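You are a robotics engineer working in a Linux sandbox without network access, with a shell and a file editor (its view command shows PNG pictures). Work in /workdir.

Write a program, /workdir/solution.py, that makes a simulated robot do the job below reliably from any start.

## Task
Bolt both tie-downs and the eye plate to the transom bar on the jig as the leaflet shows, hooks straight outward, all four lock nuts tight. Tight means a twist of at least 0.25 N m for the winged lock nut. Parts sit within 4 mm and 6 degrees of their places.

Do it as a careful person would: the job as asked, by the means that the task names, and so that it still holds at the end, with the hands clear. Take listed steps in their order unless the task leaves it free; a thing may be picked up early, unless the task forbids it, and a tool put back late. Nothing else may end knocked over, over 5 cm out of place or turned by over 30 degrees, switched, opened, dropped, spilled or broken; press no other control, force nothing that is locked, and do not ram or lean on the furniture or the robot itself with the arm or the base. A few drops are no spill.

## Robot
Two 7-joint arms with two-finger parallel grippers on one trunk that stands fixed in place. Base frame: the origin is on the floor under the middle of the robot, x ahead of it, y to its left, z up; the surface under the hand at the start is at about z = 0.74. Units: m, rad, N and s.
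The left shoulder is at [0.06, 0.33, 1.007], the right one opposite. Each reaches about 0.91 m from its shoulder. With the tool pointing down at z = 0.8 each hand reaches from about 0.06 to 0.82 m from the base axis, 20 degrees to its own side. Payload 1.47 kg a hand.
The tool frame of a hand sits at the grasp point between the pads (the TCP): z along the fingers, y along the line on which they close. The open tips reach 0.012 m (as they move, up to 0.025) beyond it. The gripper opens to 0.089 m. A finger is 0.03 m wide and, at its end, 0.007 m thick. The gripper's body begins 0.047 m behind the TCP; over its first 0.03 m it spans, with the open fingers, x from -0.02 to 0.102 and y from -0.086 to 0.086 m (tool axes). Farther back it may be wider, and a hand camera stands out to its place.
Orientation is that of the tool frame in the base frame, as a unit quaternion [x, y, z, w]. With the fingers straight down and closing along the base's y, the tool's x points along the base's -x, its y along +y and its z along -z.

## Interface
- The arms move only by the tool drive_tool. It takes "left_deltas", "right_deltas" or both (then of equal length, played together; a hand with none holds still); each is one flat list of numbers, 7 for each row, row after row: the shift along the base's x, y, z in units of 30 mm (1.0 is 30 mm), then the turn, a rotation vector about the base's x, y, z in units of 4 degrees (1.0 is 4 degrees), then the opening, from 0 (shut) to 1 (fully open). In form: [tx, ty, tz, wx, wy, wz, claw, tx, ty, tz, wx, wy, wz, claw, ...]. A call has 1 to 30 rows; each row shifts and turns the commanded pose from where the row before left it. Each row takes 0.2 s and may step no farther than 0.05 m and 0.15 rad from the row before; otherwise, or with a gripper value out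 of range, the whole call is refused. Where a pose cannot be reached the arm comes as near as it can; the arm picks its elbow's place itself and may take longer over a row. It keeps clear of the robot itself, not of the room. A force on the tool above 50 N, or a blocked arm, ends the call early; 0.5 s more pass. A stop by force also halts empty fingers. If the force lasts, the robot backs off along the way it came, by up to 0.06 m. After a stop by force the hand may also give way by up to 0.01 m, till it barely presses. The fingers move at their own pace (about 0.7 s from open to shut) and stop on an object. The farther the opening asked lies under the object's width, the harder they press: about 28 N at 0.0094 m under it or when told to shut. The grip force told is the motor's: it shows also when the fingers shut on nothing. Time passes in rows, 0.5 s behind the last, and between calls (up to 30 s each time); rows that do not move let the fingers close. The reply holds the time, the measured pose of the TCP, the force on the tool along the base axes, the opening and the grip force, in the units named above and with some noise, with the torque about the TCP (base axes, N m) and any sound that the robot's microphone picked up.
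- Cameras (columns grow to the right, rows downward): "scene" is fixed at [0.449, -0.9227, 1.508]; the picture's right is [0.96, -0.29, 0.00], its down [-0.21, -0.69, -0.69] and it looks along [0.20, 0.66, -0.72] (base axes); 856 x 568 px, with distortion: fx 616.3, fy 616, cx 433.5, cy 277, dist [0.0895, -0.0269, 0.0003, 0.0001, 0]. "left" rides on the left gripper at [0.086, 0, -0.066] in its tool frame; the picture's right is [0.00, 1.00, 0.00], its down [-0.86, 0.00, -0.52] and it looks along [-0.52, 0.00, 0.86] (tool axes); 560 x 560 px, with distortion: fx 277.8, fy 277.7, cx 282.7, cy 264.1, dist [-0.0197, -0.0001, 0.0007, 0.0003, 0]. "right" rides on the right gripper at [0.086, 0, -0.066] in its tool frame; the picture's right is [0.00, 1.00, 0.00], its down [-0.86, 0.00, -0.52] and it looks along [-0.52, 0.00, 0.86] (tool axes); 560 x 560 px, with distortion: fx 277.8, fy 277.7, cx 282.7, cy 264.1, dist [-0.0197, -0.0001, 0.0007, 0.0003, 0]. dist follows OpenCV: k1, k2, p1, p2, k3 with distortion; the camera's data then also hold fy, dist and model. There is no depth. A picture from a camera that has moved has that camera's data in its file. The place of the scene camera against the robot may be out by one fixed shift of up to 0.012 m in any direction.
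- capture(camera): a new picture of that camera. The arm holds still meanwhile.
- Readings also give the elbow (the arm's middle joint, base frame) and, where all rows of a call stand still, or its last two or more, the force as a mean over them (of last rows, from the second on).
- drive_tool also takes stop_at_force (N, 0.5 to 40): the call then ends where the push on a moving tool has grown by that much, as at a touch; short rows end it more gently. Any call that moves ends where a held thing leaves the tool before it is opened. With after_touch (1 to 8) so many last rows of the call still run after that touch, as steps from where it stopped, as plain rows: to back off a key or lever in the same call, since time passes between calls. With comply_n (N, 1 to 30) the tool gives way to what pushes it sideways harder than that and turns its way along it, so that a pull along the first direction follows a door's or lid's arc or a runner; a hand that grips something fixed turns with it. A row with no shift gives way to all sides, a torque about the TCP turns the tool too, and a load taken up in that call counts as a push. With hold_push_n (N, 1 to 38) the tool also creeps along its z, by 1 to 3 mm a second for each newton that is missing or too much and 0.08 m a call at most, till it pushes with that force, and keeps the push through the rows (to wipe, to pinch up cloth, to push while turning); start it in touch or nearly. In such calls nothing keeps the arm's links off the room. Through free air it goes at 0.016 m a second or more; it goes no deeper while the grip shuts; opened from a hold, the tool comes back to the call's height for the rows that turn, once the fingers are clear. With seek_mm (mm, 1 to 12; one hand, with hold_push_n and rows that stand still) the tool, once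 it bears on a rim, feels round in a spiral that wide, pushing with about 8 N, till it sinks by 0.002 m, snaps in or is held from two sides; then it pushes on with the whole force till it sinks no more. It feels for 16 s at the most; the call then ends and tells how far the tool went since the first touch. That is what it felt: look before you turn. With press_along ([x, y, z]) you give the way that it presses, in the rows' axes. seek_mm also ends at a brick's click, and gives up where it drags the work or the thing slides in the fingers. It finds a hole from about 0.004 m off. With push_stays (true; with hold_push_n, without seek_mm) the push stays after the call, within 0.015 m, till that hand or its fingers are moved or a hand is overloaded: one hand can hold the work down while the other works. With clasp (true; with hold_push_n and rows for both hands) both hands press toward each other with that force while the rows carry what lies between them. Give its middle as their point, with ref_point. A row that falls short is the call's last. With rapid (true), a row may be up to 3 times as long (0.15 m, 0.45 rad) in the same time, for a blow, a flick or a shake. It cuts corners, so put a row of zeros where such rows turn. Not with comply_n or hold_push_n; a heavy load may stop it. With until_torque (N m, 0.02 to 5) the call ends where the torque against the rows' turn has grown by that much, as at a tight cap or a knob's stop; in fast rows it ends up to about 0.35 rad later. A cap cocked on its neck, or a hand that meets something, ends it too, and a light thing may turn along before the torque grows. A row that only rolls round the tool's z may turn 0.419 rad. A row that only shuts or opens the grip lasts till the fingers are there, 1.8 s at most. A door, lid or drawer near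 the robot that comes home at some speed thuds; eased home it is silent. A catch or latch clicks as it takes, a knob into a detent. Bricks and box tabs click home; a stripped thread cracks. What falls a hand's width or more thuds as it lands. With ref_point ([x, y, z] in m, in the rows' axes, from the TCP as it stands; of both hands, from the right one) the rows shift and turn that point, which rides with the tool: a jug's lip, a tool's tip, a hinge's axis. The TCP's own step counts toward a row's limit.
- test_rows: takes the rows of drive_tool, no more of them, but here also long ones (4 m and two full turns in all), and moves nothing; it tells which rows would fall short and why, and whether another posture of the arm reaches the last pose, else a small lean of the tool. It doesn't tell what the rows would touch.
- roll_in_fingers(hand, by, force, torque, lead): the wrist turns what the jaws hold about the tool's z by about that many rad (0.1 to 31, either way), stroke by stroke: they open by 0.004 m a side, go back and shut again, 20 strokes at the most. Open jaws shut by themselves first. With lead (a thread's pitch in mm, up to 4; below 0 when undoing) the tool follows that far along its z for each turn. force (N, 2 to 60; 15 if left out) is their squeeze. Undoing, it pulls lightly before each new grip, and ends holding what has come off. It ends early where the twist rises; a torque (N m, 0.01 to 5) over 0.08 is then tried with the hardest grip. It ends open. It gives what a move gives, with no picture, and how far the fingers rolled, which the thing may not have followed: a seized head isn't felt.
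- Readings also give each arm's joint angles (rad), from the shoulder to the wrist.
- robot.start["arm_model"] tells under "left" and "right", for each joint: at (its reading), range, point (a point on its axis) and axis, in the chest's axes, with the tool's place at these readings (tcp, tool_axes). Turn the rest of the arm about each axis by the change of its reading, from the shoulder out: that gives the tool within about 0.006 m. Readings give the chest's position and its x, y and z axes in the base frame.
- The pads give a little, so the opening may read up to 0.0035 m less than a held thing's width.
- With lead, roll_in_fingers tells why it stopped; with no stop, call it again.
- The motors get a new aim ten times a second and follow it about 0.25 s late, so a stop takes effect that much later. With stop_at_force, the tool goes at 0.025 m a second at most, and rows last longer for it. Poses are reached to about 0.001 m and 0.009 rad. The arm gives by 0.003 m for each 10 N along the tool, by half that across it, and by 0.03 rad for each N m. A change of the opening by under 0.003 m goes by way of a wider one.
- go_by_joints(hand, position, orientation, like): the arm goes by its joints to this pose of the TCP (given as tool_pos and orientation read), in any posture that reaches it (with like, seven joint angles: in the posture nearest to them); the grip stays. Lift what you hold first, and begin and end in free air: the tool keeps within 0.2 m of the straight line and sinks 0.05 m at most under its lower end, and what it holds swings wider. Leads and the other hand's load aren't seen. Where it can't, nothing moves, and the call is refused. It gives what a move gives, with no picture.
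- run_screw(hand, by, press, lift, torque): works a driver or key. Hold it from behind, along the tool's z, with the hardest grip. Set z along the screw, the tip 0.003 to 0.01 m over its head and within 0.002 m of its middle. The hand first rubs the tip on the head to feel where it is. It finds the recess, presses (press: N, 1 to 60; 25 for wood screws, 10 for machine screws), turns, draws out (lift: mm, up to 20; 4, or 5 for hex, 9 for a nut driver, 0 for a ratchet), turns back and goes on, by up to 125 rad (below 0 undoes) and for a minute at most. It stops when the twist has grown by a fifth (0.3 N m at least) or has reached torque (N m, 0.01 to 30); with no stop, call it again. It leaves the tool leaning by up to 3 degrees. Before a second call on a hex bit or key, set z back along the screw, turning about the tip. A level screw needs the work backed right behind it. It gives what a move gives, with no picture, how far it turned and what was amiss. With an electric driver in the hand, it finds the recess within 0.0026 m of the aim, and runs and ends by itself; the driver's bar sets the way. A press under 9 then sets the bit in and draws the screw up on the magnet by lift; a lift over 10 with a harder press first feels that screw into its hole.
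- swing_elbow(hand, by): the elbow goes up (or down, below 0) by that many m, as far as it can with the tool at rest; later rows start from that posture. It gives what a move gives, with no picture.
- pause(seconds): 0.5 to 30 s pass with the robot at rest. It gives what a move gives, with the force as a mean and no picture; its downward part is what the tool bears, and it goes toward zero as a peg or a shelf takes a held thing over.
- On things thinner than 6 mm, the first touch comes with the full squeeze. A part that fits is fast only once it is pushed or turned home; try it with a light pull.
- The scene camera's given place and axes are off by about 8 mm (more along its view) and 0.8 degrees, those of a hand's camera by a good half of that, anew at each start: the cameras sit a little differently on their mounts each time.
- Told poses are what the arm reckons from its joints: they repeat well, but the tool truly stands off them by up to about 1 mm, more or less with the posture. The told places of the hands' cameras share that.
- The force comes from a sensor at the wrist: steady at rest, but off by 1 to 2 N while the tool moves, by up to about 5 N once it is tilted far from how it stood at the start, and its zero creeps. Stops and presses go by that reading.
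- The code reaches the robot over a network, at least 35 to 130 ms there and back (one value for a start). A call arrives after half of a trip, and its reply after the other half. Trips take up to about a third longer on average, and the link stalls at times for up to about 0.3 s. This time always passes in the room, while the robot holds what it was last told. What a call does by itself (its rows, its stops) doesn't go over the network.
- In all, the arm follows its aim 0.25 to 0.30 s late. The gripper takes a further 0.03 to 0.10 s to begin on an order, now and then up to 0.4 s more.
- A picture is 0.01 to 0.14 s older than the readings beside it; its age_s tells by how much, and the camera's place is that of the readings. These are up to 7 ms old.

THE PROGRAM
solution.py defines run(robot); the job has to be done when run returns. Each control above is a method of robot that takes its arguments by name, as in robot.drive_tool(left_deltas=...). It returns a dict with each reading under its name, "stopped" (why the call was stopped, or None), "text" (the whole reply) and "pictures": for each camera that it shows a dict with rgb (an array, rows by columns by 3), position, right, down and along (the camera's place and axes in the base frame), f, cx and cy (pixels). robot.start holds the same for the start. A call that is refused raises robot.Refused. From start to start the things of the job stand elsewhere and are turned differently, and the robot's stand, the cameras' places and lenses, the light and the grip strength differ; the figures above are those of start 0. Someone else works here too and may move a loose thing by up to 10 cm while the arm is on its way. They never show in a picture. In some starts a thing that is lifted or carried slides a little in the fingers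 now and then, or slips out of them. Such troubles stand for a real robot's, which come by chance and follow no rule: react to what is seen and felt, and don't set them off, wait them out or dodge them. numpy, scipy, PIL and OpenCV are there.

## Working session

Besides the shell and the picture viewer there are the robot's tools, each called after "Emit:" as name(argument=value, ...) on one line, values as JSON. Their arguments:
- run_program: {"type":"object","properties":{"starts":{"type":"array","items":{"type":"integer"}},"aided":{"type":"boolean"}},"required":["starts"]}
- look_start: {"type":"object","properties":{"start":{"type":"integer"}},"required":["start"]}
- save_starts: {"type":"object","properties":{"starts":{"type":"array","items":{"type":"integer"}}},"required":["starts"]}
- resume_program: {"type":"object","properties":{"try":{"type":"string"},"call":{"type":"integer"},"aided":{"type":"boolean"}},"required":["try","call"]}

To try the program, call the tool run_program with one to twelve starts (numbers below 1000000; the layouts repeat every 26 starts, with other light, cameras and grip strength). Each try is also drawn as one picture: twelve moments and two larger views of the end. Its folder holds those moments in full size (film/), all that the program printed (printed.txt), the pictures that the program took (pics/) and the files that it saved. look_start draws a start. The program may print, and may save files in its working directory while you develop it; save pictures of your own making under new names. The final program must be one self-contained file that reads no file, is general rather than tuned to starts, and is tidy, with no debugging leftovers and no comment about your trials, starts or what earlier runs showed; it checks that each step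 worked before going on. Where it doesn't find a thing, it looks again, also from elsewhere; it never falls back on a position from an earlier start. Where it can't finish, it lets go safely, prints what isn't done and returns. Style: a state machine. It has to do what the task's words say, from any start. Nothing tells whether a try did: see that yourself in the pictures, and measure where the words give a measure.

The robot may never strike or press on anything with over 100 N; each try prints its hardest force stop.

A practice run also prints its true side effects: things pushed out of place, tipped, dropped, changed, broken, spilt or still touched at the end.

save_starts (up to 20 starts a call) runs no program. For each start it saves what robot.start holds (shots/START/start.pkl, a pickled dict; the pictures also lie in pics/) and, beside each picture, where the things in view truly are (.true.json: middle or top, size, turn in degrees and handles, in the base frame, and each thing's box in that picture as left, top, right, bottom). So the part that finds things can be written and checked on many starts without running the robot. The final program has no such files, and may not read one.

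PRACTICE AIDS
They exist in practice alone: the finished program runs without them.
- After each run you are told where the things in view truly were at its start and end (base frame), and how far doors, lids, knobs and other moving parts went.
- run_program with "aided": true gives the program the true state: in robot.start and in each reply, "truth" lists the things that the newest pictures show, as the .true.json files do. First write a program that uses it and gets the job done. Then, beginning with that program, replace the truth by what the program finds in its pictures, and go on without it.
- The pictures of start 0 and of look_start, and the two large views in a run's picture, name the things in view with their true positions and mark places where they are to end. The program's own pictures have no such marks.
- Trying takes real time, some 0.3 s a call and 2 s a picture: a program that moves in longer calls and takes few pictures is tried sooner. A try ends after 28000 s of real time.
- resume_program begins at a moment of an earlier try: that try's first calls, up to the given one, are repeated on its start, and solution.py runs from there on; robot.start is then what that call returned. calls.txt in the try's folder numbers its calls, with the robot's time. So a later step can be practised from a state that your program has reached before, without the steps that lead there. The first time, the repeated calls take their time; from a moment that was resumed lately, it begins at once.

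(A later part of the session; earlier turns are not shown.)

```bash
cd /workdir; cat src/a_head.py src/b_arm.py src/c_view.py
```

```text
"""Bolts two tie-downs and an eye plate to a transom bar, as the leaflet shows."""
from dataclasses import dataclass
from enum import Enum, auto
from functools import cache, cached_property, partial
from itertools import combinations, product

import cv2
import numpy as np
from scipy.fft import fft2, ifft2, next_fast_len
from scipy.optimize import least_squares
from scipy.spatial.distance import cdist
from scipy.spatial.transform import Rotation

MM = 0.001
DEG = np.pi / 180
UP = np.array([0.0, 0.0, 1.0])
TABLE = 0.74


class Trouble(Exception):
    """A step did not work out; the state machine decides what follows."""


def wrap(angle, period=2 * np.pi):
    return (angle + period / 2) % period - period / 2


def unit(angle):
    return np.array([np.cos(angle), np.sin(angle), 0.0])


def bearing(vector):
    return np.arctan2(vector[..., 1], vector[..., 0])


def turn(rotvec):
    return cv2.Rodrigues(np.asarray(rotvec, float))[0]


def rotvec(matrix):
    return Rotation.from_matrix(matrix).as_rotvec()


def yawed(angle):
    return turn(UP * angle)


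def at_height(point, z):
    return np.array([point[0], point[1], z])


def apart(a, b):
    """Distance of two points, seen from above."""
    return np.hypot(a[0] - b[0], a[1] - b[1])


def block(x, y, z):
    """A box between the given bounds in mm; a single number stands for both sides of zero."""
    return np.array([(-bound, bound) if np.ndim(bound) == 0 else bound for bound in (x, y, z)]).T * MM


def fill(low, high, spacing):
    """Points on the faces of a box."""
    ticks = [np.linspace(a, b, 2 + int((b - a) / spacing)) for a, b in zip(low, high)]
    points = np.array(np.meshgrid(*ticks)).reshape(3, -1).T
    return points[((points == low) | (points == high)).any(1)]


class Pose:
    """A place with axes; a single number for the axes is a turn about the upright."""

    def __init__(self, place, axes=0.0):
        self.place = np.array(place, float)
        self.axes = yawed(axes) if np.ndim(axes) == 0 else axes

    @property
    def yaw(self):
        return bearing(self.axes[:, 0])

    @property
    def inverse(self):
        return Pose(-self.place @ self.axes, self.axes.T)

    def carry(self, points):
        return self.place + np.asarray(points) @ self.axes.T

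    def __matmul__(self, other):
        return Pose(self.carry(other.place), self.axes @ other.axes)

    def __add__(self, offset):
        return Pose(self.place + offset, self.axes)

    def __sub__(self, offset):
        return Pose(self.place - offset, self.axes)


# ---------------------------------------------------------------- the arms

FINGERS_DOWN = np.diag([1.0, -1.0, -1.0])
FULL_OPENING = 0.0888
CAMERA_PLACE = np.array([0.086, 0.0, -0.066])
CAMERA_AXIS = np.array([-0.518, 0.0, 0.855])
CAMERA_DOWN = 31 * DEG
WRIST_BEHIND, WRIST_ASIDE = 0.247, 0.076
UNDERSIDE = 0.048 * np.array([-UP] + [0.75 * unit(angle * DEG) - 0.66 * UP for angle in range(0, 360, 60)])


def attitude(heading, tilt=0.0, roll=0.0):
    """Tool axes with the camera's side toward heading; the fingers lean that way by tilt, and left by roll."""
    return yawed(heading) @ turn([roll, 0, 0]) @ turn([0, -tilt, 0]) @ FINGERS_DOWN


def lean_and_heading(axes):
    """Splits tool axes into a lean (a level rotation vector) and a heading."""
    normal = np.array([axes[1, 2], -axes[0, 2], 0.0])
    lean = normal / np.sinc(np.arccos(np.clip(-axes[2, 2], -1, 1)) / np.pi)
    return lean, bearing((turn(-lean) @ axes)[:, 0])


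def tip_reach(opening):
    """How far the finger tips stand beyond the TCP: the fingers swing on links."""
    return np.sqrt(0.055 ** 2 - (opening / 2 - 0.009) ** 2) - 0.030


@cache
def hand_hull(opening):
    """Points on the fingers, their links, the gripper's body and the camera, in the tool's frame."""
    gap, tip = opening / 2, tip_reach(opening)
    knuckle = 0.059 + 0.66 * gap
    outline = [(gap, tip - 0.038), (gap, tip), (gap + 0.007, tip), (gap + 0.026, tip - 0.048), (knuckle, tip - 0.072),
               (knuckle, tip - 0.086)]
    profile = np.vstack([np.linspace(a, b, 1 + int(apart(a, b) / 0.006)) for a, b in zip(outline, outline[1:])])
    fingers = [(x, side * y, z) for x in np.linspace(-0.015, 0.015, 5) for side in (-1, 1) for y, z in profile]
    bodies = [block(28, 55, (-100, -47)), block(38, 52, (-150, -100)), block((28, 110), 18, (-85, -45)),
              block((-62, -28), 18, (-124, -82))]
    return np.vstack([fingers] + [fill(*bounds, 14 * MM) for bounds in bodies])


class Link:
    """The robot and its newest readings."""

    def __init__(self, robot):
        self.robot = robot
        self.now = robot.start

    def call(self, control, **arguments):
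        try:
            reply = getattr(self.robot, control)(**arguments)
        except self.robot.Refused as refusal:
            raise Trouble(f"{control} was refused: {refusal}") from refusal
        if "time_s" in reply:
            self.now = reply
        return reply


class Arm:
    """One arm: its reach, its commanded pose, its moves and its camera."""

    def __init__(self, link, side):
        self.link, self.side = link, side
        self.sign = 1 if side == "left" else -1
        self.shoulder = np.array(link.now["arm_model"][side]["point"][0]) + link.now["chest position"]
        self.camera = self.pose.inverse @ told_pose(link.now["pictures"][side])
        self.home = Pose(self.shoulder + [0.36, 0.14 * self.sign, 0.01], attitude(0.3 * self.sign, 0.2))
        self.mount = np.zeros(6)
        self.opening = FULL_OPENING
        self.aim = self.pose

    def reading(self, name):
        return np.array(self.link.now[f"{self.side}_{name}"], float)

    @property
    def pose(self):
        return Pose(self.reading("tool_pos"), Rotation.from_quat(self.reading("orientation")).as_matrix())

    @property
    def width(self):
        return float(self.reading("grip_width"))

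    @property
    def holds(self):
        """Whether something keeps the fingers from closing as far as they were told."""
        return self.width > self.opening + 2 * MM

    @property
    def twist(self):
        """The torque against a clockwise turn about the tool's axis."""
        return -self.reading("wrist_torque") @ self.pose.axes[:, 2]

    @property
    def askew(self):
        """Whether the elbow has wandered far to one side."""
        return abs(self.reading("joint angles")[2]) > 1.0

    def hull(self, pose, opening=None):
        """Points on the hand at this pose, and on the underside of the wrist and the forearm."""
        along, inward = pose.axes[:, 2], self.shoulder - pose.place
        aside = inward - along * (along @ inward)
        wrist = pose.place - WRIST_BEHIND * along + WRIST_ASIDE * aside / np.linalg.norm(aside)
        spine = np.vstack([np.linspace(pose.place - 0.18 * along, wrist, 4),
                           np.linspace(wrist, 0.6 * wrist + 0.4 * self.shoulder, 8)])
        return np.vstack([pose.carry(hand_hull(round(opening or max(self.opening, self.width), 3))),
                          (spine[:, None] + UNDERSIDE).reshape(-1, 3)])

    def outward(self, point):
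        return bearing(point - self.shoulder)

    def spin(self, pose):
        """How far the wrist's last joint stands from its middle at this pose."""
        return wrap(lean_and_heading(pose.axes)[1] - self.outward(pose.place))

    def spare(self, pose):
        """How much farther the arm could stretch at this pose."""
        offset = pose.place - WRIST_BEHIND * pose.axes[:, 2] - self.shoulder
        along = offset @ pose.axes[:, 2]
        return 0.644 - np.hypot(along, np.sqrt(np.abs((offset ** 2).sum(-1) - along ** 2)) - WRIST_ASIDE)

    def within_reach(self, pose, spare=0.0):
        """The pose, drawn toward the shoulder as far as the arm's length asks."""
        for _ in range(3):
            pose = pose + unit(self.outward(pose.place)) * min(0.0, self.spare(pose) - spare)
        return pose

    def go_by_joints(self, pose):
        """Goes to the pose in the posture with the elbow above the line to the hand."""
        like = [-self.sign * self.outward(pose.place), 0.3, 0.0, 1.8, 0.0, 0.8, self.sign * self.spin(pose)]
        self.link.call("go_by_joints", hand=self.side, position=pose.place.tolist(),
                       orientation=Rotation.from_matrix(pose.axes).as_quat().tolist(), like=[float(v) for v in like])
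        self.aim = self.pose

    def line(self, start, end, step, swing=0.13):
        """Poses along a straight line; the wrist turns the way that keeps it off its end stop."""
        first, last = (np.append(lean_and_heading(pose.axes)[0], self.outward(pose.place) + self.spin(pose))
                       for pose in (start, end))
        change = last - first
        angle = np.linalg.norm(change[:3]) + abs(change[3])
        count = int(max(1, np.ceil(np.linalg.norm(end.place - start.place) / step), np.ceil(angle / swing)))
        poses = []
        for share in np.arange(1, count + 1) / count:
            blend = first + share * change
            pose = Pose(start.place + share * (end.place - start.place), turn(blend[:3]) @ attitude(blend[3]))
            poses.append(self.within_reach(pose))
        return poses

    def follow(self, poses, **options):
        """Drives through the poses, one row each. Returns why the arm stopped early, or None."""
        for first in range(0, len(poses), 30):
            rows, aim = [], self.aim
            for pose in poses[first:first + 30]:
                rows += [*(pose.place - aim.place) / 0.03, *rotvec(pose.axes @ aim.axes.T) / (4 * DEG),
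                         self.opening / FULL_OPENING]
                aim = pose
            options[f"{self.side}_deltas"] = [float(v) for v in rows]
            stopped = self.link.call("drive_tool", **options)["stopped"]
            self.aim = self.pose if stopped else aim
            if stopped and "left the tool" in stopped:
                raise Trouble("the part has slipped out of the fingers")
            if stopped:
                return stopped
        return None

    def move(self, *stations, step=0.04, rest=0, **options):
        """Goes through the stations in straight lines, then stands still for some rows."""
        poses = [self.aim]
        for station in stations:
            poses += self.line(poses[-1], station, step)
        return self.follow(poses[1:] + poses[-1:] * rest, **options)

    def grip(self, opening):
        self.opening = float(np.clip(opening, 0.0, FULL_OPENING))
        self.follow([self.aim])

    def picture(self):
        reply = self.link.call("capture", camera=self.side)
        return View(reply["pictures"][self.side], self.mount, self.camera, self.width)


# ---------------------------------------------------------------- pictures


def told_pose(picture):
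    axes = np.array([picture["right"], picture["down"], picture["along"]]).T
    return Pose(picture["position"], Rotation.from_matrix(axes).as_matrix())


class View:
    """A picture of a hand's camera with its geometry."""

    def __init__(self, picture, mount, camera, width):
        self.rgb = picture["rgb"]
        self.lens = np.array([[picture["f"], 0, picture["cx"]],
                              [0, picture.get("fy", picture["f"]), picture["cy"]], [0, 0, 1.0]])
        self.dist = np.array(picture.get("dist", np.zeros(5)), float)
        self.told = told_pose(picture)
        self.tool, self.width = self.told @ camera.inverse, width
        self.remount(mount)

    def remount(self, mount):
        """Corrects the told pose by the camera's shift and turn on its mount."""
        self.place = self.told.carry(mount[:3])
        self.axes = self.told.axes @ turn(mount[3:])

    def project(self, points):
        local = (np.asarray(points) - self.place) @ self.axes
        depth = np.maximum(local[..., 2], 1e-3)
        x, y = local[..., 0] / depth, local[..., 1] / depth
        r2 = np.minimum(x * x + y * y, 4.0)
        k1, k2, p1, p2, k3 = self.dist
        gain = 1 + r2 * (k1 + r2 * (k2 + r2 * k3))
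        u = x * gain + 2 * p1 * x * y + p2 * (r2 + 2 * x * x)
        v = y * gain + p1 * (r2 + 2 * y * y) + 2 * p2 * x * y
        return np.stack([u * self.lens[0, 0] + self.lens[0, 2], v * self.lens[1, 1] + self.lens[1, 2]], -1)

    def on_level(self, pixels, z):
        """Where the rays of these pixels meet the level z."""
        flat = cv2.undistortPoints(np.asarray(pixels, float).reshape(-1, 1, 2), self.lens, self.dist)[:, 0]
        rays = np.c_[flat, np.ones(len(flat))] @ self.axes.T
        return self.place + rays * ((z - self.place[2]) / rays[:, 2])[:, None]

    @cached_property
    def colours(self):
        return cv2.GaussianBlur(self.rgb.astype(np.float32) / 255, None, 0.6)

    @cached_property
    def tones(self):
        return np.log(self.colours + 0.12)

    @staticmethod
    def sample(image, pixels):
        return cv2.remap(image, np.asarray(pixels, np.float32), None, cv2.INTER_LINEAR)

    def sees(self, points):
        """Which points the gripper does not hide: those clear of it, and those between its pads."""
        x, y, z = self.tool.inverse.carry(points).T
        held = (np.abs(y) < self.width / 2 - 0.5 * MM) & (np.abs(x) < 0.025) & (np.abs(z) < 0.03)
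        return held | (self.sample(self.clear, self.project(points)[:, None])[:, 0] > 0)

    def tone(self, points):
        """How light it is at these points; not a number where most of them are hidden."""
        seen = self.sees(points)
        if seen.mean() < 0.6:
            return np.nan
        return np.median(self.sample(self.tones, self.project(points[seen])[:, None]).mean(2))

    @cached_property
    def clear(self):
        """1 where the picture shows the room, 0 where it shows the gripper."""
        mask = np.zeros(self.rgb.shape[:2], np.uint8)
        mask[3:-3, 3:-3] = 1
        gap, tip = self.width / 2, tip_reach(self.width)
        pieces = [[(gap - 0.001, tip + 0.001), (gap + 0.008, tip + 0.001), (gap - 0.001, tip - 0.06),
                   (gap + 0.008, tip - 0.06)],
                  [(gap, tip - 0.016), (gap + 0.014, tip - 0.016), (gap, tip - 0.06), (gap + 0.03, tip - 0.045)],
                  [(gap, tip - 0.05), (gap + 0.032, tip - 0.043), (0.0, -0.09), (0.07, -0.08)]]
        solids = [[(x, side * y, z) for x in (-0.018, 0.018) for y, z in piece]
                  for piece in pieces for side in (-1, 1)]
        solids.append([(x, y, z) for x in (-0.03, 0.037) for y in (-0.05, 0.05) for z in (-0.085, -0.045)])
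        for solid in solids:
            corners = self.project(self.tool.carry(solid))
            cv2.fillConvexPoly(mask, cv2.convexHull(np.clip(corners, -5000, 5000).astype(np.int32)), 0)
        return cv2.erode(mask, np.ones((5, 5), np.uint8))

    def from_above(self, image, corner, shape, pitch, z):
        """The image laid on the level z (rows along x, columns along y), and where it is valid."""
        x, y = np.meshgrid(np.arange(shape[0]) * pitch, np.arange(shape[1]) * pitch, indexing="ij")
        pixels = self.project(np.stack([x + corner[0], y + corner[1], np.full(shape, z)], -1)).astype(np.float32)
        return (cv2.remap(image, pixels, None, cv2.INTER_LINEAR),
                cv2.remap(self.clear, pixels, None, cv2.INTER_NEAREST))


def bench_matches(views, middle, search):
    """Pairs of pixels that show the same spot of the bench's grain, for each pair of views."""
    pitch, half, size = MM, 18, 500
    corner = np.asarray(middle[:2]) - size * pitch / 2
    grains, valids = [], []
    for view in views:
        light = np.log(view.rgb.astype(np.float32).mean(2) + 10)
        flat, valid = view.from_above(light, corner, (size, size), pitch, TABLE)
        grain = cv2.GaussianBlur(flat, None, 1.4) - cv2.GaussianBlur(flat, None, 5)
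        plain = (cv2.GaussianBlur(np.abs(grain), None, 2) < 0.05).astype(np.uint8) & valid
        grains.append(np.clip(grain, -0.03, 0.03))
        valids.append(cv2.erode(plain, np.ones((2 * half + 3, 2 * half + 3), np.uint8)))
    matches = []
    spots = range(half + search, size - half - search, 16)
    for first, second in combinations(range(len(views)), 2):
        pairs = []
        for i, j in product(spots, spots):
            if not (valids[first][i, j] and valids[second][i, j]):
                continue
            wide = half + search
            score = cv2.matchTemplate(grains[second][i - wide:i + wide + 1, j - wide:j + wide + 1],
                                      grains[first][i - half:i + half + 1, j - half:j + half + 1],
                                      cv2.TM_CCOEFF_NORMED)
            a, b = np.unravel_index(score.argmax(), score.shape)
            if score[a, b] > 0.5 and 0 < min(a, b) and max(a, b) < 2 * search:
                pairs.append([(i, j), (i + a - search + crest(*score[a - 1:a + 2, b]),
                                       j + b - search + crest(*score[a, b - 1:b + 2]))])
        if len(pairs) >= 5:
            spots_seen = np.dstack([corner + np.array(pairs) * pitch, np.full((len(pairs), 2), TABLE)])
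            matches.append((views[first], views[first].project(spots_seen[:, 0]),
                            views[second], views[second].project(spots_seen[:, 1])))
    return matches


def crest(before, at, after):
    """Where the parabola through three samples peaks, in steps from the middle one."""
    return np.clip(0.5 * (before - after) / np.minimum(before - 2 * at + after, -1e-9), -1, 1)


def solve_mount(views, middle):
    """How the camera sits on its mount: so that all views agree on the bench's grain.

    Returns the mount and how many matches it explains.
    """
    scale = np.array([5 * MM] * 3 + [0.5 * DEG] * 3)
    mount, matches = np.zeros(6), []

    def misses(trial, matches):
        for view in views:
            view.remount(trial)
        return [(a.on_level(in_a, TABLE) - b.on_level(in_b, TABLE))[:, :2] / MM for a, in_a, b, in_b in matches]

    def residuals(trial, matches):
        weighted = [miss.ravel() * 0.25 / (match[0].place[2] - TABLE)
                    for miss, match in zip(misses(trial, matches), matches)]
        return np.concatenate(weighted + [0.3 * trial / scale])

    for search, softness in ((26, 3.0), (8, 1.0), (4, 0.6)):
        misses(mount, matches)
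        matches = bench_matches(views, middle, search)
        mount = least_squares(residuals, mount, args=(matches,), loss="cauchy", f_scale=softness, x_scale=scale).x
        agreeing = sum(int((np.hypot(*miss.T) < 1.5).sum()) for miss in misses(mount, matches))
    return mount, agreeing
```

```bash
cd /workdir; cat src/d_find.py src/e_parts.py src/f_room.py
```

```text
# ---------------------------------------------------------------- finding things by their edges


def ring(x, z, radius, count=20):
    """A level circle round (x, 0, z), in mm, as rows of a point and the edge's direction there."""
    angles = (np.arange(count) + 0.5) * 2 * np.pi / count
    return np.array([[*((radius * unit(a) + [x, 0, z]) * MM), *unit(a + np.pi / 2)] for a in angles])


def stroke(start, end, count):
    """A straight edge between two points given in mm."""
    start, end = np.array(start, float), np.array(end, float)
    way = (end - start) / np.linalg.norm(end - start)
    return np.array([[*((start + share * (end - start)) * MM), *way] for share in (np.arange(count) + 0.5) / count])


def frame(length, width, z, corner=2.0):
    """The edges of a level rectangle, without its corners."""
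    a, b = length / 2, width / 2
    return np.vstack([stroke((corner - a, s * b, z), (a - corner, s * b, z), 24) for s in (-1, 1)]
                     + [stroke((s * a, corner - b, z), (s * a, b - corner, z), 8) for s in (-1, 1)])


def carried(pose, edges):
    return np.hstack([pose.carry(edges[:, :3]), edges[:, 3:] @ pose.axes.T])


def row_of_four(pitch):
    return (np.arange(4) - 1.5) * pitch


class Shape:
    """A thing's edges in its own frame, and the turn after which they repeat.

    A sweep has to score it at least this high; the contrasts tell it from things with like edges.
    """

    def __init__(self, edges, period, least, contrasts=()):
        self.edges, self.period, self.least, self.contrasts = np.vstack(edges), period, least, contrasts
        self.span = np.hypot(*self.edges[:, :2].T).max()
        self.top = self.edges[self.edges[:, 2] == self.edges[:, 2].max()]

    def looks_right(self, views, pose):
        for lighter, darker, least in self.contrasts:
            steps = np.array([view.tone(pose.carry(lighter[:, :3])) - view.tone(pose.carry(darker[:, :3]))
                              for view in views])
            if np.isnan(steps).all() or np.nanmedian(steps) < least:
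                return False
        return True


def edge_field(tones, faint=0.035):
    """Edges as complex numbers: the strength up to 1, at twice the edge's angle from the first axis."""
    slope = (cv2.Sobel(tones, cv2.CV_32F, 1, 0) - 1j * cv2.Sobel(tones, cv2.CV_32F, 0, 1)) / 8
    return (slope ** 2).sum(2) / ((np.abs(slope) ** 2).sum(2) + faint ** 2)


def sweep(views, shape, middle, reach, foot=TABLE, pitch=2 * MM, count=8):
    """The poses within reach of middle where the views show most of the shape's edges."""
    half = np.ceil((np.asarray(reach) * [1, 1] + shape.span) / pitch).astype(int)
    size = tuple(next_fast_len(2 * h + 1) for h in half)
    corner = np.asarray(middle[:2]) - half * pitch
    levels = np.unique(shape.edges[:, 2])
    spectra = []
    for level in levels:
        flats = [view.from_above(view.tones, corner, size, pitch, foot + level) for view in views]
        seen = np.maximum(sum(valid.astype(np.float32) for _, valid in flats), 1)
        spectra.append(fft2((sum(edge_field(flat) * valid for flat, valid in flats) / seen).astype(np.complex64)))
    best, best_yaw = np.full(size, -1.0), np.zeros(size)
    for yaw in np.linspace(0, shape.period, 1 + int(shape.period * shape.span / (1.6 * pitch)), endpoint=False):
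        total = 0
        for level, spectrum in zip(levels, spectra):
            edges = shape.edges[shape.edges[:, 2] == level]
            cells = np.round(edges[:, :3] @ yawed(yaw).T / pitch).astype(int)
            stencil = np.zeros(size, np.complex64)
            np.add.at(stencil, (cells[:, 0], cells[:, 1]), np.exp(2j * (bearing(edges[:, 3:]) + yaw)))
            total = total + spectrum * fft2(stencil).conj()
        score = ifft2(total).real / len(shape.edges)
        best_yaw[score > best] = yaw
        best = np.maximum(best, score)
    x, y = np.meshgrid(*(c + np.arange(n) * pitch for c, n in zip(corner, size)), indexing="ij")
    best[(np.abs(np.dstack([x, y]) - middle[:2]) > reach).any(2)] = -1
    peaks = np.argwhere((best == cv2.dilate(best, np.ones((9, 9)))) & (best > 0))
    peaks = sorted(map(tuple, peaks), key=lambda cell: -best[cell])[:count]
    return [(Pose((x[cell], y[cell], foot), best_yaw[cell]), best[cell]) for cell in peaks]


def find_edges(view, points, ways, reach):
    """Looks across each edge for the strongest step near it: pixels, their normals, visible, found."""
    pixels = view.project(points)
    along = view.project(points + ways * MM) - pixels
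    normals = along[:, ::-1] * [1, -1] / (np.linalg.norm(along, axis=1, keepdims=True) + 1e-9)
    steps = np.arange(-reach - 1, reach + 1.01, 0.5)
    profile = view.sample(view.colours, pixels[:, None] + steps[:, None] * normals[:, None])
    slope = np.linalg.norm(profile[:, 2:] - profile[:, :-2], axis=2)
    inner = slope[:, 1:-1]
    peaks = np.where((inner >= slope[:, :-2]) & (inner >= slope[:, 2:]), inner, 0)
    best = (peaks / (1 + (steps[2:-2] / reach) ** 2)).argmax(1)
    rows = np.arange(len(best))
    offset = steps[2:-2][best] + 0.5 * crest(slope[rows, best], inner[rows, best], slope[rows, best + 2])
    visible = view.sees(points)
    distinct = peaks[rows, best] > 0.05 * np.minimum(profile.mean((1, 2)) + 0.12, 0.5)
    return pixels + normals * offset[:, None], normals, visible, visible & distinct


def fit(views, edges, pose, freedom, reaches=(4, 2, 1.5), about=None):
    """Moves the pose until the edges lie on those of the views.

    freedom tells how far the pose may be off, along and about its own axes or those of the pose about.
    Returns the pose, and the share of the visible edge points that the views confirm.
    """
    freedom = np.asarray(freedom, float)
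    free = freedom > 0
    about = about or pose
    inside = about.inverse @ pose
    change = np.zeros(free.sum() + 3 * len(views))

    def posed(change):
        step = np.zeros(6)
        step[free] = change[:free.sum()] * freedom[free]
        return about @ Pose(step[:3], turn(step[3:])) @ inside

    def placed(change):
        points = posed(change).carry(edges[:, :3])
        return [points + slack * 0.5 * MM * (len(views) > 1) for slack in change[free.sum():].reshape(-1, 3)]

    def misses(change, found):
        return np.concatenate([((view.project(points[ok]) - pixels[ok]) * normals[ok]).sum(1)
                               for view, points, (pixels, normals, _, ok) in zip(views, placed(change), found)])

    for reach in reaches:
        ways = edges[:, 3:] @ posed(change).axes.T
        found = [find_edges(view, points, ways, reach) for view, points in zip(views, placed(change))]
        softness = 0.25 * reach
        change = least_squares(lambda trial: np.r_[misses(trial, found), 0.3 * trial], change,
                               loss="cauchy", f_scale=softness, max_nfev=12).x
    visible = sum(int(seen.sum()) for _, _, seen, _ in found)
    return posed(change), (np.abs(misses(change, found)) < 0.7).sum() / max(visible, 0.5 * len(edges))


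def sight(view, edges, pose, freedom, about=None):
    """Like fit, but first tries the whole of the freedom on a grid."""
    about = about or pose
    inside = about.inverse @ pose
    shown = edges[view.sees(pose.carry(edges[:, :3]))]
    if len(shown) < 6:
        return pose, 0.0
    points, ways = inside.carry(shown[:, :3]), shown[:, 3:] @ inside.axes.T
    pitch = 1.5 * np.median(np.linalg.norm(about.carry(points) - view.place, axis=1)) / view.lens[0, 0]
    steps = [pitch] * 3 + [pitch / np.percentile(np.linalg.norm(np.cross(points, axis), axis=1), 80) for axis in np.eye(3)]
    ticks = [np.linspace(-span, span, 1 + 2 * round(span / step)) if span > step else [0.0]
             for span, step in zip(freedom, steps)]
    shifts = np.array(list(product(*ticks[:3])))
    field = edge_field(cv2.GaussianBlur(view.tones, None, 0.6), 0.025)
    best = (-np.inf, pose)
    for angles in product(*ticks[3:]):
        turned = about @ Pose((0, 0, 0), turn(angles))
        along = view.project(turned.carry(points + ways * MM)) - view.project(turned.carry(points))
        pixels = view.project(turned.carry(points) + (shifts @ about.axes.T)[:, None])
        phase = 2 * np.arctan2(along[:, 0], along[:, 1])
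        scores = (view.sample(field.real, pixels) * np.cos(phase) + view.sample(field.imag, pixels) * np.sin(phase)).mean(1)
        if scores.max() > best[0]:
            best = (scores.max(), about @ Pose(shifts[scores.argmax()], turn(angles)) @ inside)
    return fit([view], edges, best[1], freedom, (2.5, 1.5), Pose(best[1].carry(pose.inverse.carry(about.place)), about.axes))


def on_level(shift, angle=0.0):
    """The freedom of a thing that stands on something level."""
    return shift, shift, 0, 0, 0, angle


ON_LEVEL = on_level(5 * MM, 5 * DEG)
# ---------------------------------------------------------------- the parts (sizes in mm)


def hexagon(x, z, across_flats):
    corners = [unit(angle) * across_flats / np.sqrt(3) + [x, 0, z] for angle in np.arange(30, 391, 60) * DEG]
    return np.vstack([stroke(a + 0.15 * (b - a), b + 0.15 * (a - b), 4) for a, b in zip(corners, corners[1:])])


@dataclass(eq=False)
class Grasp:
    """The tool's pose in a part's frame, and the width between the pads there."""
    tool: Pose
    width: float
    room: float
    effort: float
    mounting: float = 0.0
    drags: bool = False
    flush: object = None
    sink: float = 0.0

    @property
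    def lifted(self):
        """What the grasp becomes in the air, where a box in a rolled grasp turns flush with the pads."""
        return self.flush or self

    @cached_property
    def drop(self):
        """How high above a flat seat the part has to be let go, for the fingers to stay clear of that seat."""
        lowest = self.tool.carry([(x, 0, tip_reach(self.width)) for x in (-0.015, 0.015)])[:, 2].min()
        return max(0.0, 1.1 * MM - lowest)

    def held(self, reached):
        """The part's pose in the tool's frame, once the pads have centred it from where the tool reached."""
        miss = self.tool.inverse @ reached
        return (self.lifted.tool @ Pose(miss.place * [1, 0, 1], turn(rotvec(miss.axes) * [0, 1, 0]))).inverse


def pinch(tips, width, heading, tilt, roll=0.0, room=12, effort=0.0, **rest):
    """The grasp that has the middle of the finger tips at tips."""
    axes = attitude(heading * DEG, tilt * DEG, roll * DEG)
    place = np.array(tips) * MM - axes[:, 2] * tip_reach(width * MM)
    return Grasp(Pose(place, axes), width * MM, room * MM, effort, **rest)


def pinch_at(spot, width, heading, tilt, depth, aside=0.0, **rest):
    """The grasp that has the spot depth behind the tips, and aside from the pads' middle toward their low side."""
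    axes = attitude(heading * DEG, tilt * DEG)
    return pinch(np.array(spot) + depth * axes[:, 2] + aside * axes[:, 0], width, heading, tilt, **rest)


def pinch_shallow(z, width, heading, tilt, **rest):
    """A grasp on a part's upright axis at the height z, with the finger tips reaching little beyond."""
    return pinch_at((0, 0, z), width, heading, tilt, 3.5, min(tilt / 2.2, 9.3), **rest)


def pinch_flat(width, heading, tilt, **rest):
    """A grasp for a thin part on the bench: the finger tips' low corner goes down until it touches."""
    ahead = 15 * attitude(heading * DEG, tilt * DEG)[:, 0]
    behind = 15 if tilt == 0 else 0.3 / np.tan(tilt * DEG)
    return pinch(ahead - behind * unit(heading * DEG) + 1.2 * UP, width, heading, tilt, sink=3.5 * MM, **rest)


def pinch_across(x, width, top, low, heading, tilt, roll, **rest):
    """A grasp across a box that lies along x. Rolled, it holds between one side and the far upper edge."""
    flush = pinch_across(x, width, top, low + 0.95 * abs(roll), heading, tilt, 0, **rest) if roll else None
    low += 15 * np.sin(tilt * DEG) + 10 * np.sin(abs(roll) * DEG)
    span = width * np.cos(roll * DEG) + (top - low) * np.sin(abs(roll) * DEG)
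    way = np.sign(roll * np.cos(heading * DEG))
    tips = (x, way * (span * np.cos(roll * DEG) - width) / 2, low + span / 2 * np.sin(abs(roll) * DEG))
    return pinch(tips, span, heading, tilt, roll, flush=flush, **rest)


@dataclass(eq=False)
class Kind:
    """A sort of thing: how it looks, what room it takes, how it may be held and where it belongs on the jig."""
    name: str
    shape: Shape
    blocks: list
    grasps: list = ()
    seats: list = ()
    turns: int = 1
    entry: float = 0.0
    squeeze: float = 0.02
    weight: float = 0.0
    twist: float = 0.0
    slides: float = 0.0


def seats_at(xs, z, yaws=(0, 0, 0, 0)):
    return [Pose(np.array([x, 0, z]) * MM, yaw) for x, yaw in zip(xs, yaws)]


def washer(name, radius, z, slides=0.0):
    headings = range(0, 360, 10)
    grasps = [pinch_shallow(1, 2 * radius, heading, tilt, room=9, effort=abs(tilt - 20) / 20)
              for heading in headings for tilt in (0, 10, 20, 30, 40)]
    grasps += [pinch_flat(2 * radius, heading, tilt, room=7, effort=tilt / 10)
               for heading in headings for tilt in (0, 15, 30)]
    return Kind(name, Shape([ring(0, 2, radius, 32), ring(0, 1.9, 5.85, 16)], 0.0, 0.6),
                [block(0.9 * radius, 0.9 * radius, (0, 2))], grasps, seats_at(HOLES, z), 36, (BOLT_TOP - z) * MM,
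                squeeze=5.5 * MM, slides=slides)


def rack(name, length, width, top, rings, pitch, peg_top, least):
    edges = [frame(length, width, top)] + [ring(x, *rings) for x in row_of_four(pitch)]
    pegs = [block((x - 5, x + 5), 5, (0, peg_top)) for x in row_of_four(pitch)]
    return Kind(name, Shape(edges, np.pi, least), [block(length / 2, width / 2, (0, top))] + pegs)


HOLES = np.array([-120.0, -48.0, 48.0, 120.0])
BOSS_TOP, BOLT_FOOT, BOLT_TOP, BAR_FOOT, BAR_TOP = 18.8, 13.6, 76.8, 21.8, 59.8

JIG = Kind("jig", Shape([frame(338, 58, 7.5)] + [ring(x, BOSS_TOP, 13.3) for x in HOLES], np.pi, 0.6),
           [block(169, 29, (0, 7.5))] + [block((x - 13, x + 13), 13, (0, BOSS_TOP)) for x in HOLES])
BOLT_RACK = rack("bolt rack", 171, 41, 10.5, (10.5, 9.6), 42, 10.5, 0.55)
WIDE_RACK = rack("rack of wide washers", 197, 38, 6, (21, 16), 50, 25, 0.68)
GOLD_RACK = rack("rack of gold washers", 167, 38, 6, (21, 12), 43, 25, 0.64)

BOLT = Kind("bolt", Shape([hexagon(0, 6, 14.3), ring(0, 63, 3.5, 16)], np.pi / 3, 0.5),
            [block(8, 8, (0, 6)), block(4.75, 4.75, (0, 63))],
            [pinch_at((0, 0, 48), 9.5, heading, tilt, 12, effort=abs(tilt - 20) / 20)
             for heading in range(0, 360, 10) for tilt in (0, 10, 20, 30, 40)],
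            seats_at(HOLES, BOLT_FOOT), 6, (BOSS_TOP - BOLT_FOOT) * MM)
WIDE = washer("wide washer", 16, BAR_FOOT - 2, slides=25 * MM)
GOLD = washer("gold washer", 12, BAR_TOP + 3)
BAR = Kind("bar", Shape([frame(520, 50, 38)] + [ring(x, 38, 5.4, 12) for x in HOLES], np.pi, 0.6),
           [block(260, 25, (0, 38))],
           [pinch_across(14 * np.tan(tilt * DEG) * np.cos(heading * DEG), 50, 38, 6, heading, tilt, roll, room=16,
                         effort=abs(roll) / 4 + tilt / 30, mounting=(roll / 3.5) ** 2)
            for heading in (0, 180) for tilt in (0, 10, 20, 28, 35) for roll in (0, -6, 6, -11, 11, -15, 15)]
           + [pinch_at(((a + b) / 2, 0, 38), opening, heading, 45, 0, 15, room=0, effort=5, mounting=np.inf, drags=True)
              for a, b, opening in zip(HOLES, HOLES[1:], (65, 88.8, 65)) for heading in (90, 270)],
           seats_at([0], BAR_FOOT), 2, (BOLT_TOP - BAR_FOOT) * MM, weight=6.0)
EYE = Kind("eye plate", Shape([frame(132, 40, 3, 9)] + [ring(x, 3, 5.4, 12) for x in HOLES[1:3]], np.pi, 0.7),
           [block(66, 20, (0, 3)), block(3.5, 18, (0, 41))],
           [pinch_at((0, 0, 28), 7, heading, tilt, 14, room=16, effort=abs(tilt - 20) / 20)
            for heading in (90, 270) for tilt in (0, 10, 20, 30, 40, 50)]
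           + [pinch_at((0, 0, 20), 36, heading, tilt, 8, effort=tilt / 20, mounting=np.inf)
              for heading in (0, 180) for tilt in (0, 15, 30, 40, 50)],
           seats_at([0], BAR_TOP), 2, (BOLT_TOP - BAR_TOP) * MM, weight=1.6)
STRAP = np.vstack([stroke((72, y, 40), (98, y, 40), 5) for y in (-8, 0, 8)])
TIE = Kind("tie-down",
           Shape([stroke((-18, -16, 3), (-18, 16, 3), 10), ring(0, 3, 5.4, 14)]
                 + [stroke((-12, y, 3), (36, y, 3), 14) for y in (-22, 22)], 2 * np.pi, 0.7,
                 [(ring(8, 3, 16), STRAP, 0.38), (ring(30, 0, 60), STRAP, 0.16)]),
           [block((-18, 48), 22, (0, 3)), block((48, 139), 28, (0, 30)), block((57, 130), 28, (0, 41)),
            block((66, 117), 28, (0, 53)), block((110, 146), 22, (30, 62)), block((139, 198), 20, (0, 20))],
           [pinch_across(93 + 10 * np.tan(tilt * DEG) * np.cos(heading * DEG), 56, 50, 10 - abs(roll) / 6, heading, tilt,
                         roll, room=14, effort=abs(roll) / 6 + tilt / 30, 
                         mounting=0 if heading == 180 and roll == 0 else np.inf)
            for heading in (0, 180) for tilt in (0, 10, 20, 30, 40) for roll in (0, -8, 8, -15, 15, -22, 22, -28, 28)],
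           seats_at(HOLES[[0, 3]], BAR_TOP, (np.pi, 0)), 1, (BOLT_TOP - BAR_TOP) * MM, weight=2.4)
NUT = Kind("wing nut",
           Shape([ring(0, 12, 8.5, 16), ring(0, 12, 6.7, 12)]
                 + [stroke((s * 14, y, 22), (s * 21, y, 22), 4) for s in (-1, 1) for y in (-2.15, 2.15)], np.pi, 0.5,
                 [(ring(0, 12, 7.6), ring(0, 12, 2), 0.15)]),
           [block(8.5, 8.5, (0, 12)), block(21, 2.2, (0, 22))],
           [pinch_shallow(8, 17, heading + skew, tilt, room=14, effort=tilt / 15 + abs(skew) / 20, 
                          mounting=0 if tilt <= 20 else np.inf)
            for heading in (0, 180) for skew in (0, -18, 18) for tilt in (0, 10, 20, 30, 45)]
           + [pinch_at((0, 0, 18), 42, heading, tilt, 8, effort=2 + tilt / 15, mounting=np.inf)
              for heading in (90, 270) for tilt in (0, 15, 30, 45)],
           seats_at(HOLES, BAR_TOP + 5), 36, (BOLT_TOP - BAR_TOP - 5) * MM, twist=80 * DEG)


def seat_marks(kind, seat):
    """The edges, in the jig's frame, of what a part has to meet: a socket's boss, or the tips of bolts."""
    if kind is BOLT:
        return ring(HOLES[seat], BOSS_TOP, 13.3, 32)
    xs = {BAR: HOLES, EYE: HOLES[1:3]}.get(kind, [kind.seats[seat].place[0] / MM])
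    return np.vstack([ring(x, BOLT_TOP, 3.4, 16) for x in xs])


STOCK = ((BOLT_RACK, BOLT, 42, 6), (WIDE_RACK, WIDE, 50, 19), (GOLD_RACK, GOLD, 43, 19))
LEAFLET_ORDER = (BOLT, WIDE, BAR, EYE, TIE, GOLD, NUT)
# ---------------------------------------------------------------- room and reach


@dataclass(eq=False)
class Thing:
    """One thing on the bench, where it was last seen."""
    kind: Kind
    pose: Pose
    rack: object = None
    nook: Pose = None
    seat: int = None
    shifts: int = 0
    shunned: tuple = ()

    @property
    def loose(self):
        """Whether it is a part that lies on the bench by itself."""
        return bool(self.kind.grasps) and self.rack is None and self.seat is None

    @property
    def top(self):
        return self.pose.carry(part_hull(self.kind))[:, 2].max()

    def lay(self, pose):
        """Notes that the thing has been brought to this place on the bench."""
        self.pose, self.shifts, self.shunned = Pose(at_height(pose.place, TABLE), pose.yaw), self.shifts + 1, ()

    @property
    def grasps(self):
        """The grasps that suit it where it stands, and are unlike those that have failed there.

        Only over a rack can the fingers reach below it.
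        """
        return [grasp for grasp in self.kind.grasps if not (grasp.sink if self.rack else grasp.drop)
                and all(np.abs(grasp.tool.axes - failed.tool.axes).max() > 0.12 for failed in self.shunned)]


@cache
def part_hull(kind):
    return np.vstack([fill(*bounds, 9 * MM) for bounds in kind.blocks])


class Obstacles:
    """The boxes that some things take up."""

    def __init__(self, things):
        boxes = [(thing.pose, bounds) for thing in things for bounds in thing.kind.blocks]
        self.middles = np.reshape([pose.carry(bounds.mean(0)) for pose, bounds in boxes], (-1, 3))
        self.halves = np.reshape([(high - low) / 2 for _, (low, high) in boxes], (-1, 3))
        self.axes = np.reshape([pose.axes for pose, _ in boxes], (-1, 3, 3))
        self.extents = (np.abs(self.axes) @ self.halves[..., None])[..., 0]
        self.top = (self.middles + self.extents)[:, 2].max(initial=TABLE)

    def gaps(self, points, enough):
        """How far each point keeps from the boxes, up to what is enough; below zero inside one."""
        points = np.ascontiguousarray(points.T)
        least = np.full(points.shape[1], enough)
        near = ((self.middles + self.extents + enough > points.min(1, initial=np.inf))
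                & (self.middles - self.extents - enough < points.max(1, initial=-np.inf))).all(1)
        for middle, half, axes in zip(self.middles[near], self.halves[near], self.axes[near]):
            beyond = np.abs(axes.T @ (points - middle[:, None])) - half[:, None]
            least = np.minimum(least, np.sqrt((np.maximum(beyond, 0) ** 2).sum(0)) + np.minimum(beyond.max(0), 0))
        return least

    def clearance(self, points, enough=15 * MM):
        return self.gaps(points[points[:, 2] < self.top + enough], enough).min(initial=enough)

    def hide(self, points, eye):
        """Which of the points lie behind a box, seen from the eye."""
        starts = np.einsum("pbi,bij->pbj", points[:, None] - self.middles, self.axes)
        ways = np.einsum("pi,bij->pbj", eye - points, self.axes) + 1e-9
        shares = np.stack([(-self.halves - starts) / ways, (self.halves - starts) / ways])
        return (shares.max(0).min(2) > np.maximum(shares.min(0).max(2), 0.005)).any(1)

    def crowding(self, arm, tool, opening):
        """How tight the room is for the arm on its way down to the pose; infinite where it would touch."""
        hull = arm.hull(tool, opening)
        room = self.clearance(np.vstack([hull, hull + 0.02 * UP]), 8 * MM)
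        if room < MM or hull[:, 2].min() < TABLE + MM:
            return np.inf
        return ((8 * MM - room) / (4 * MM)) ** 2

    def taking(self, arm, grasp, pose):
        return self.crowding(arm, pose @ grasp.tool, grasp.width + grasp.room)

    def leaving(self, arm, grasp, pose):
        return self.crowding(arm, pose @ grasp.lifted.tool + grasp.drop * UP,
                             min(FULL_OPENING, grasp.lifted.width + 6 * MM))


def strain(arm, tool, rise):
    """How hard it is for the arm to stand at the pose and to rise from it; infinite where it cannot."""
    spare, spin = np.minimum(arm.spare(tool), arm.spare(tool + rise * UP)), np.abs(arm.spin(tool))
    cost = (np.maximum(0.0, 0.035 - spare) / 0.012) ** 2 + (spin / (100 * DEG)) ** 2
    return np.where((spare < 0) | (spin > 160 * DEG), np.inf, cost)
```

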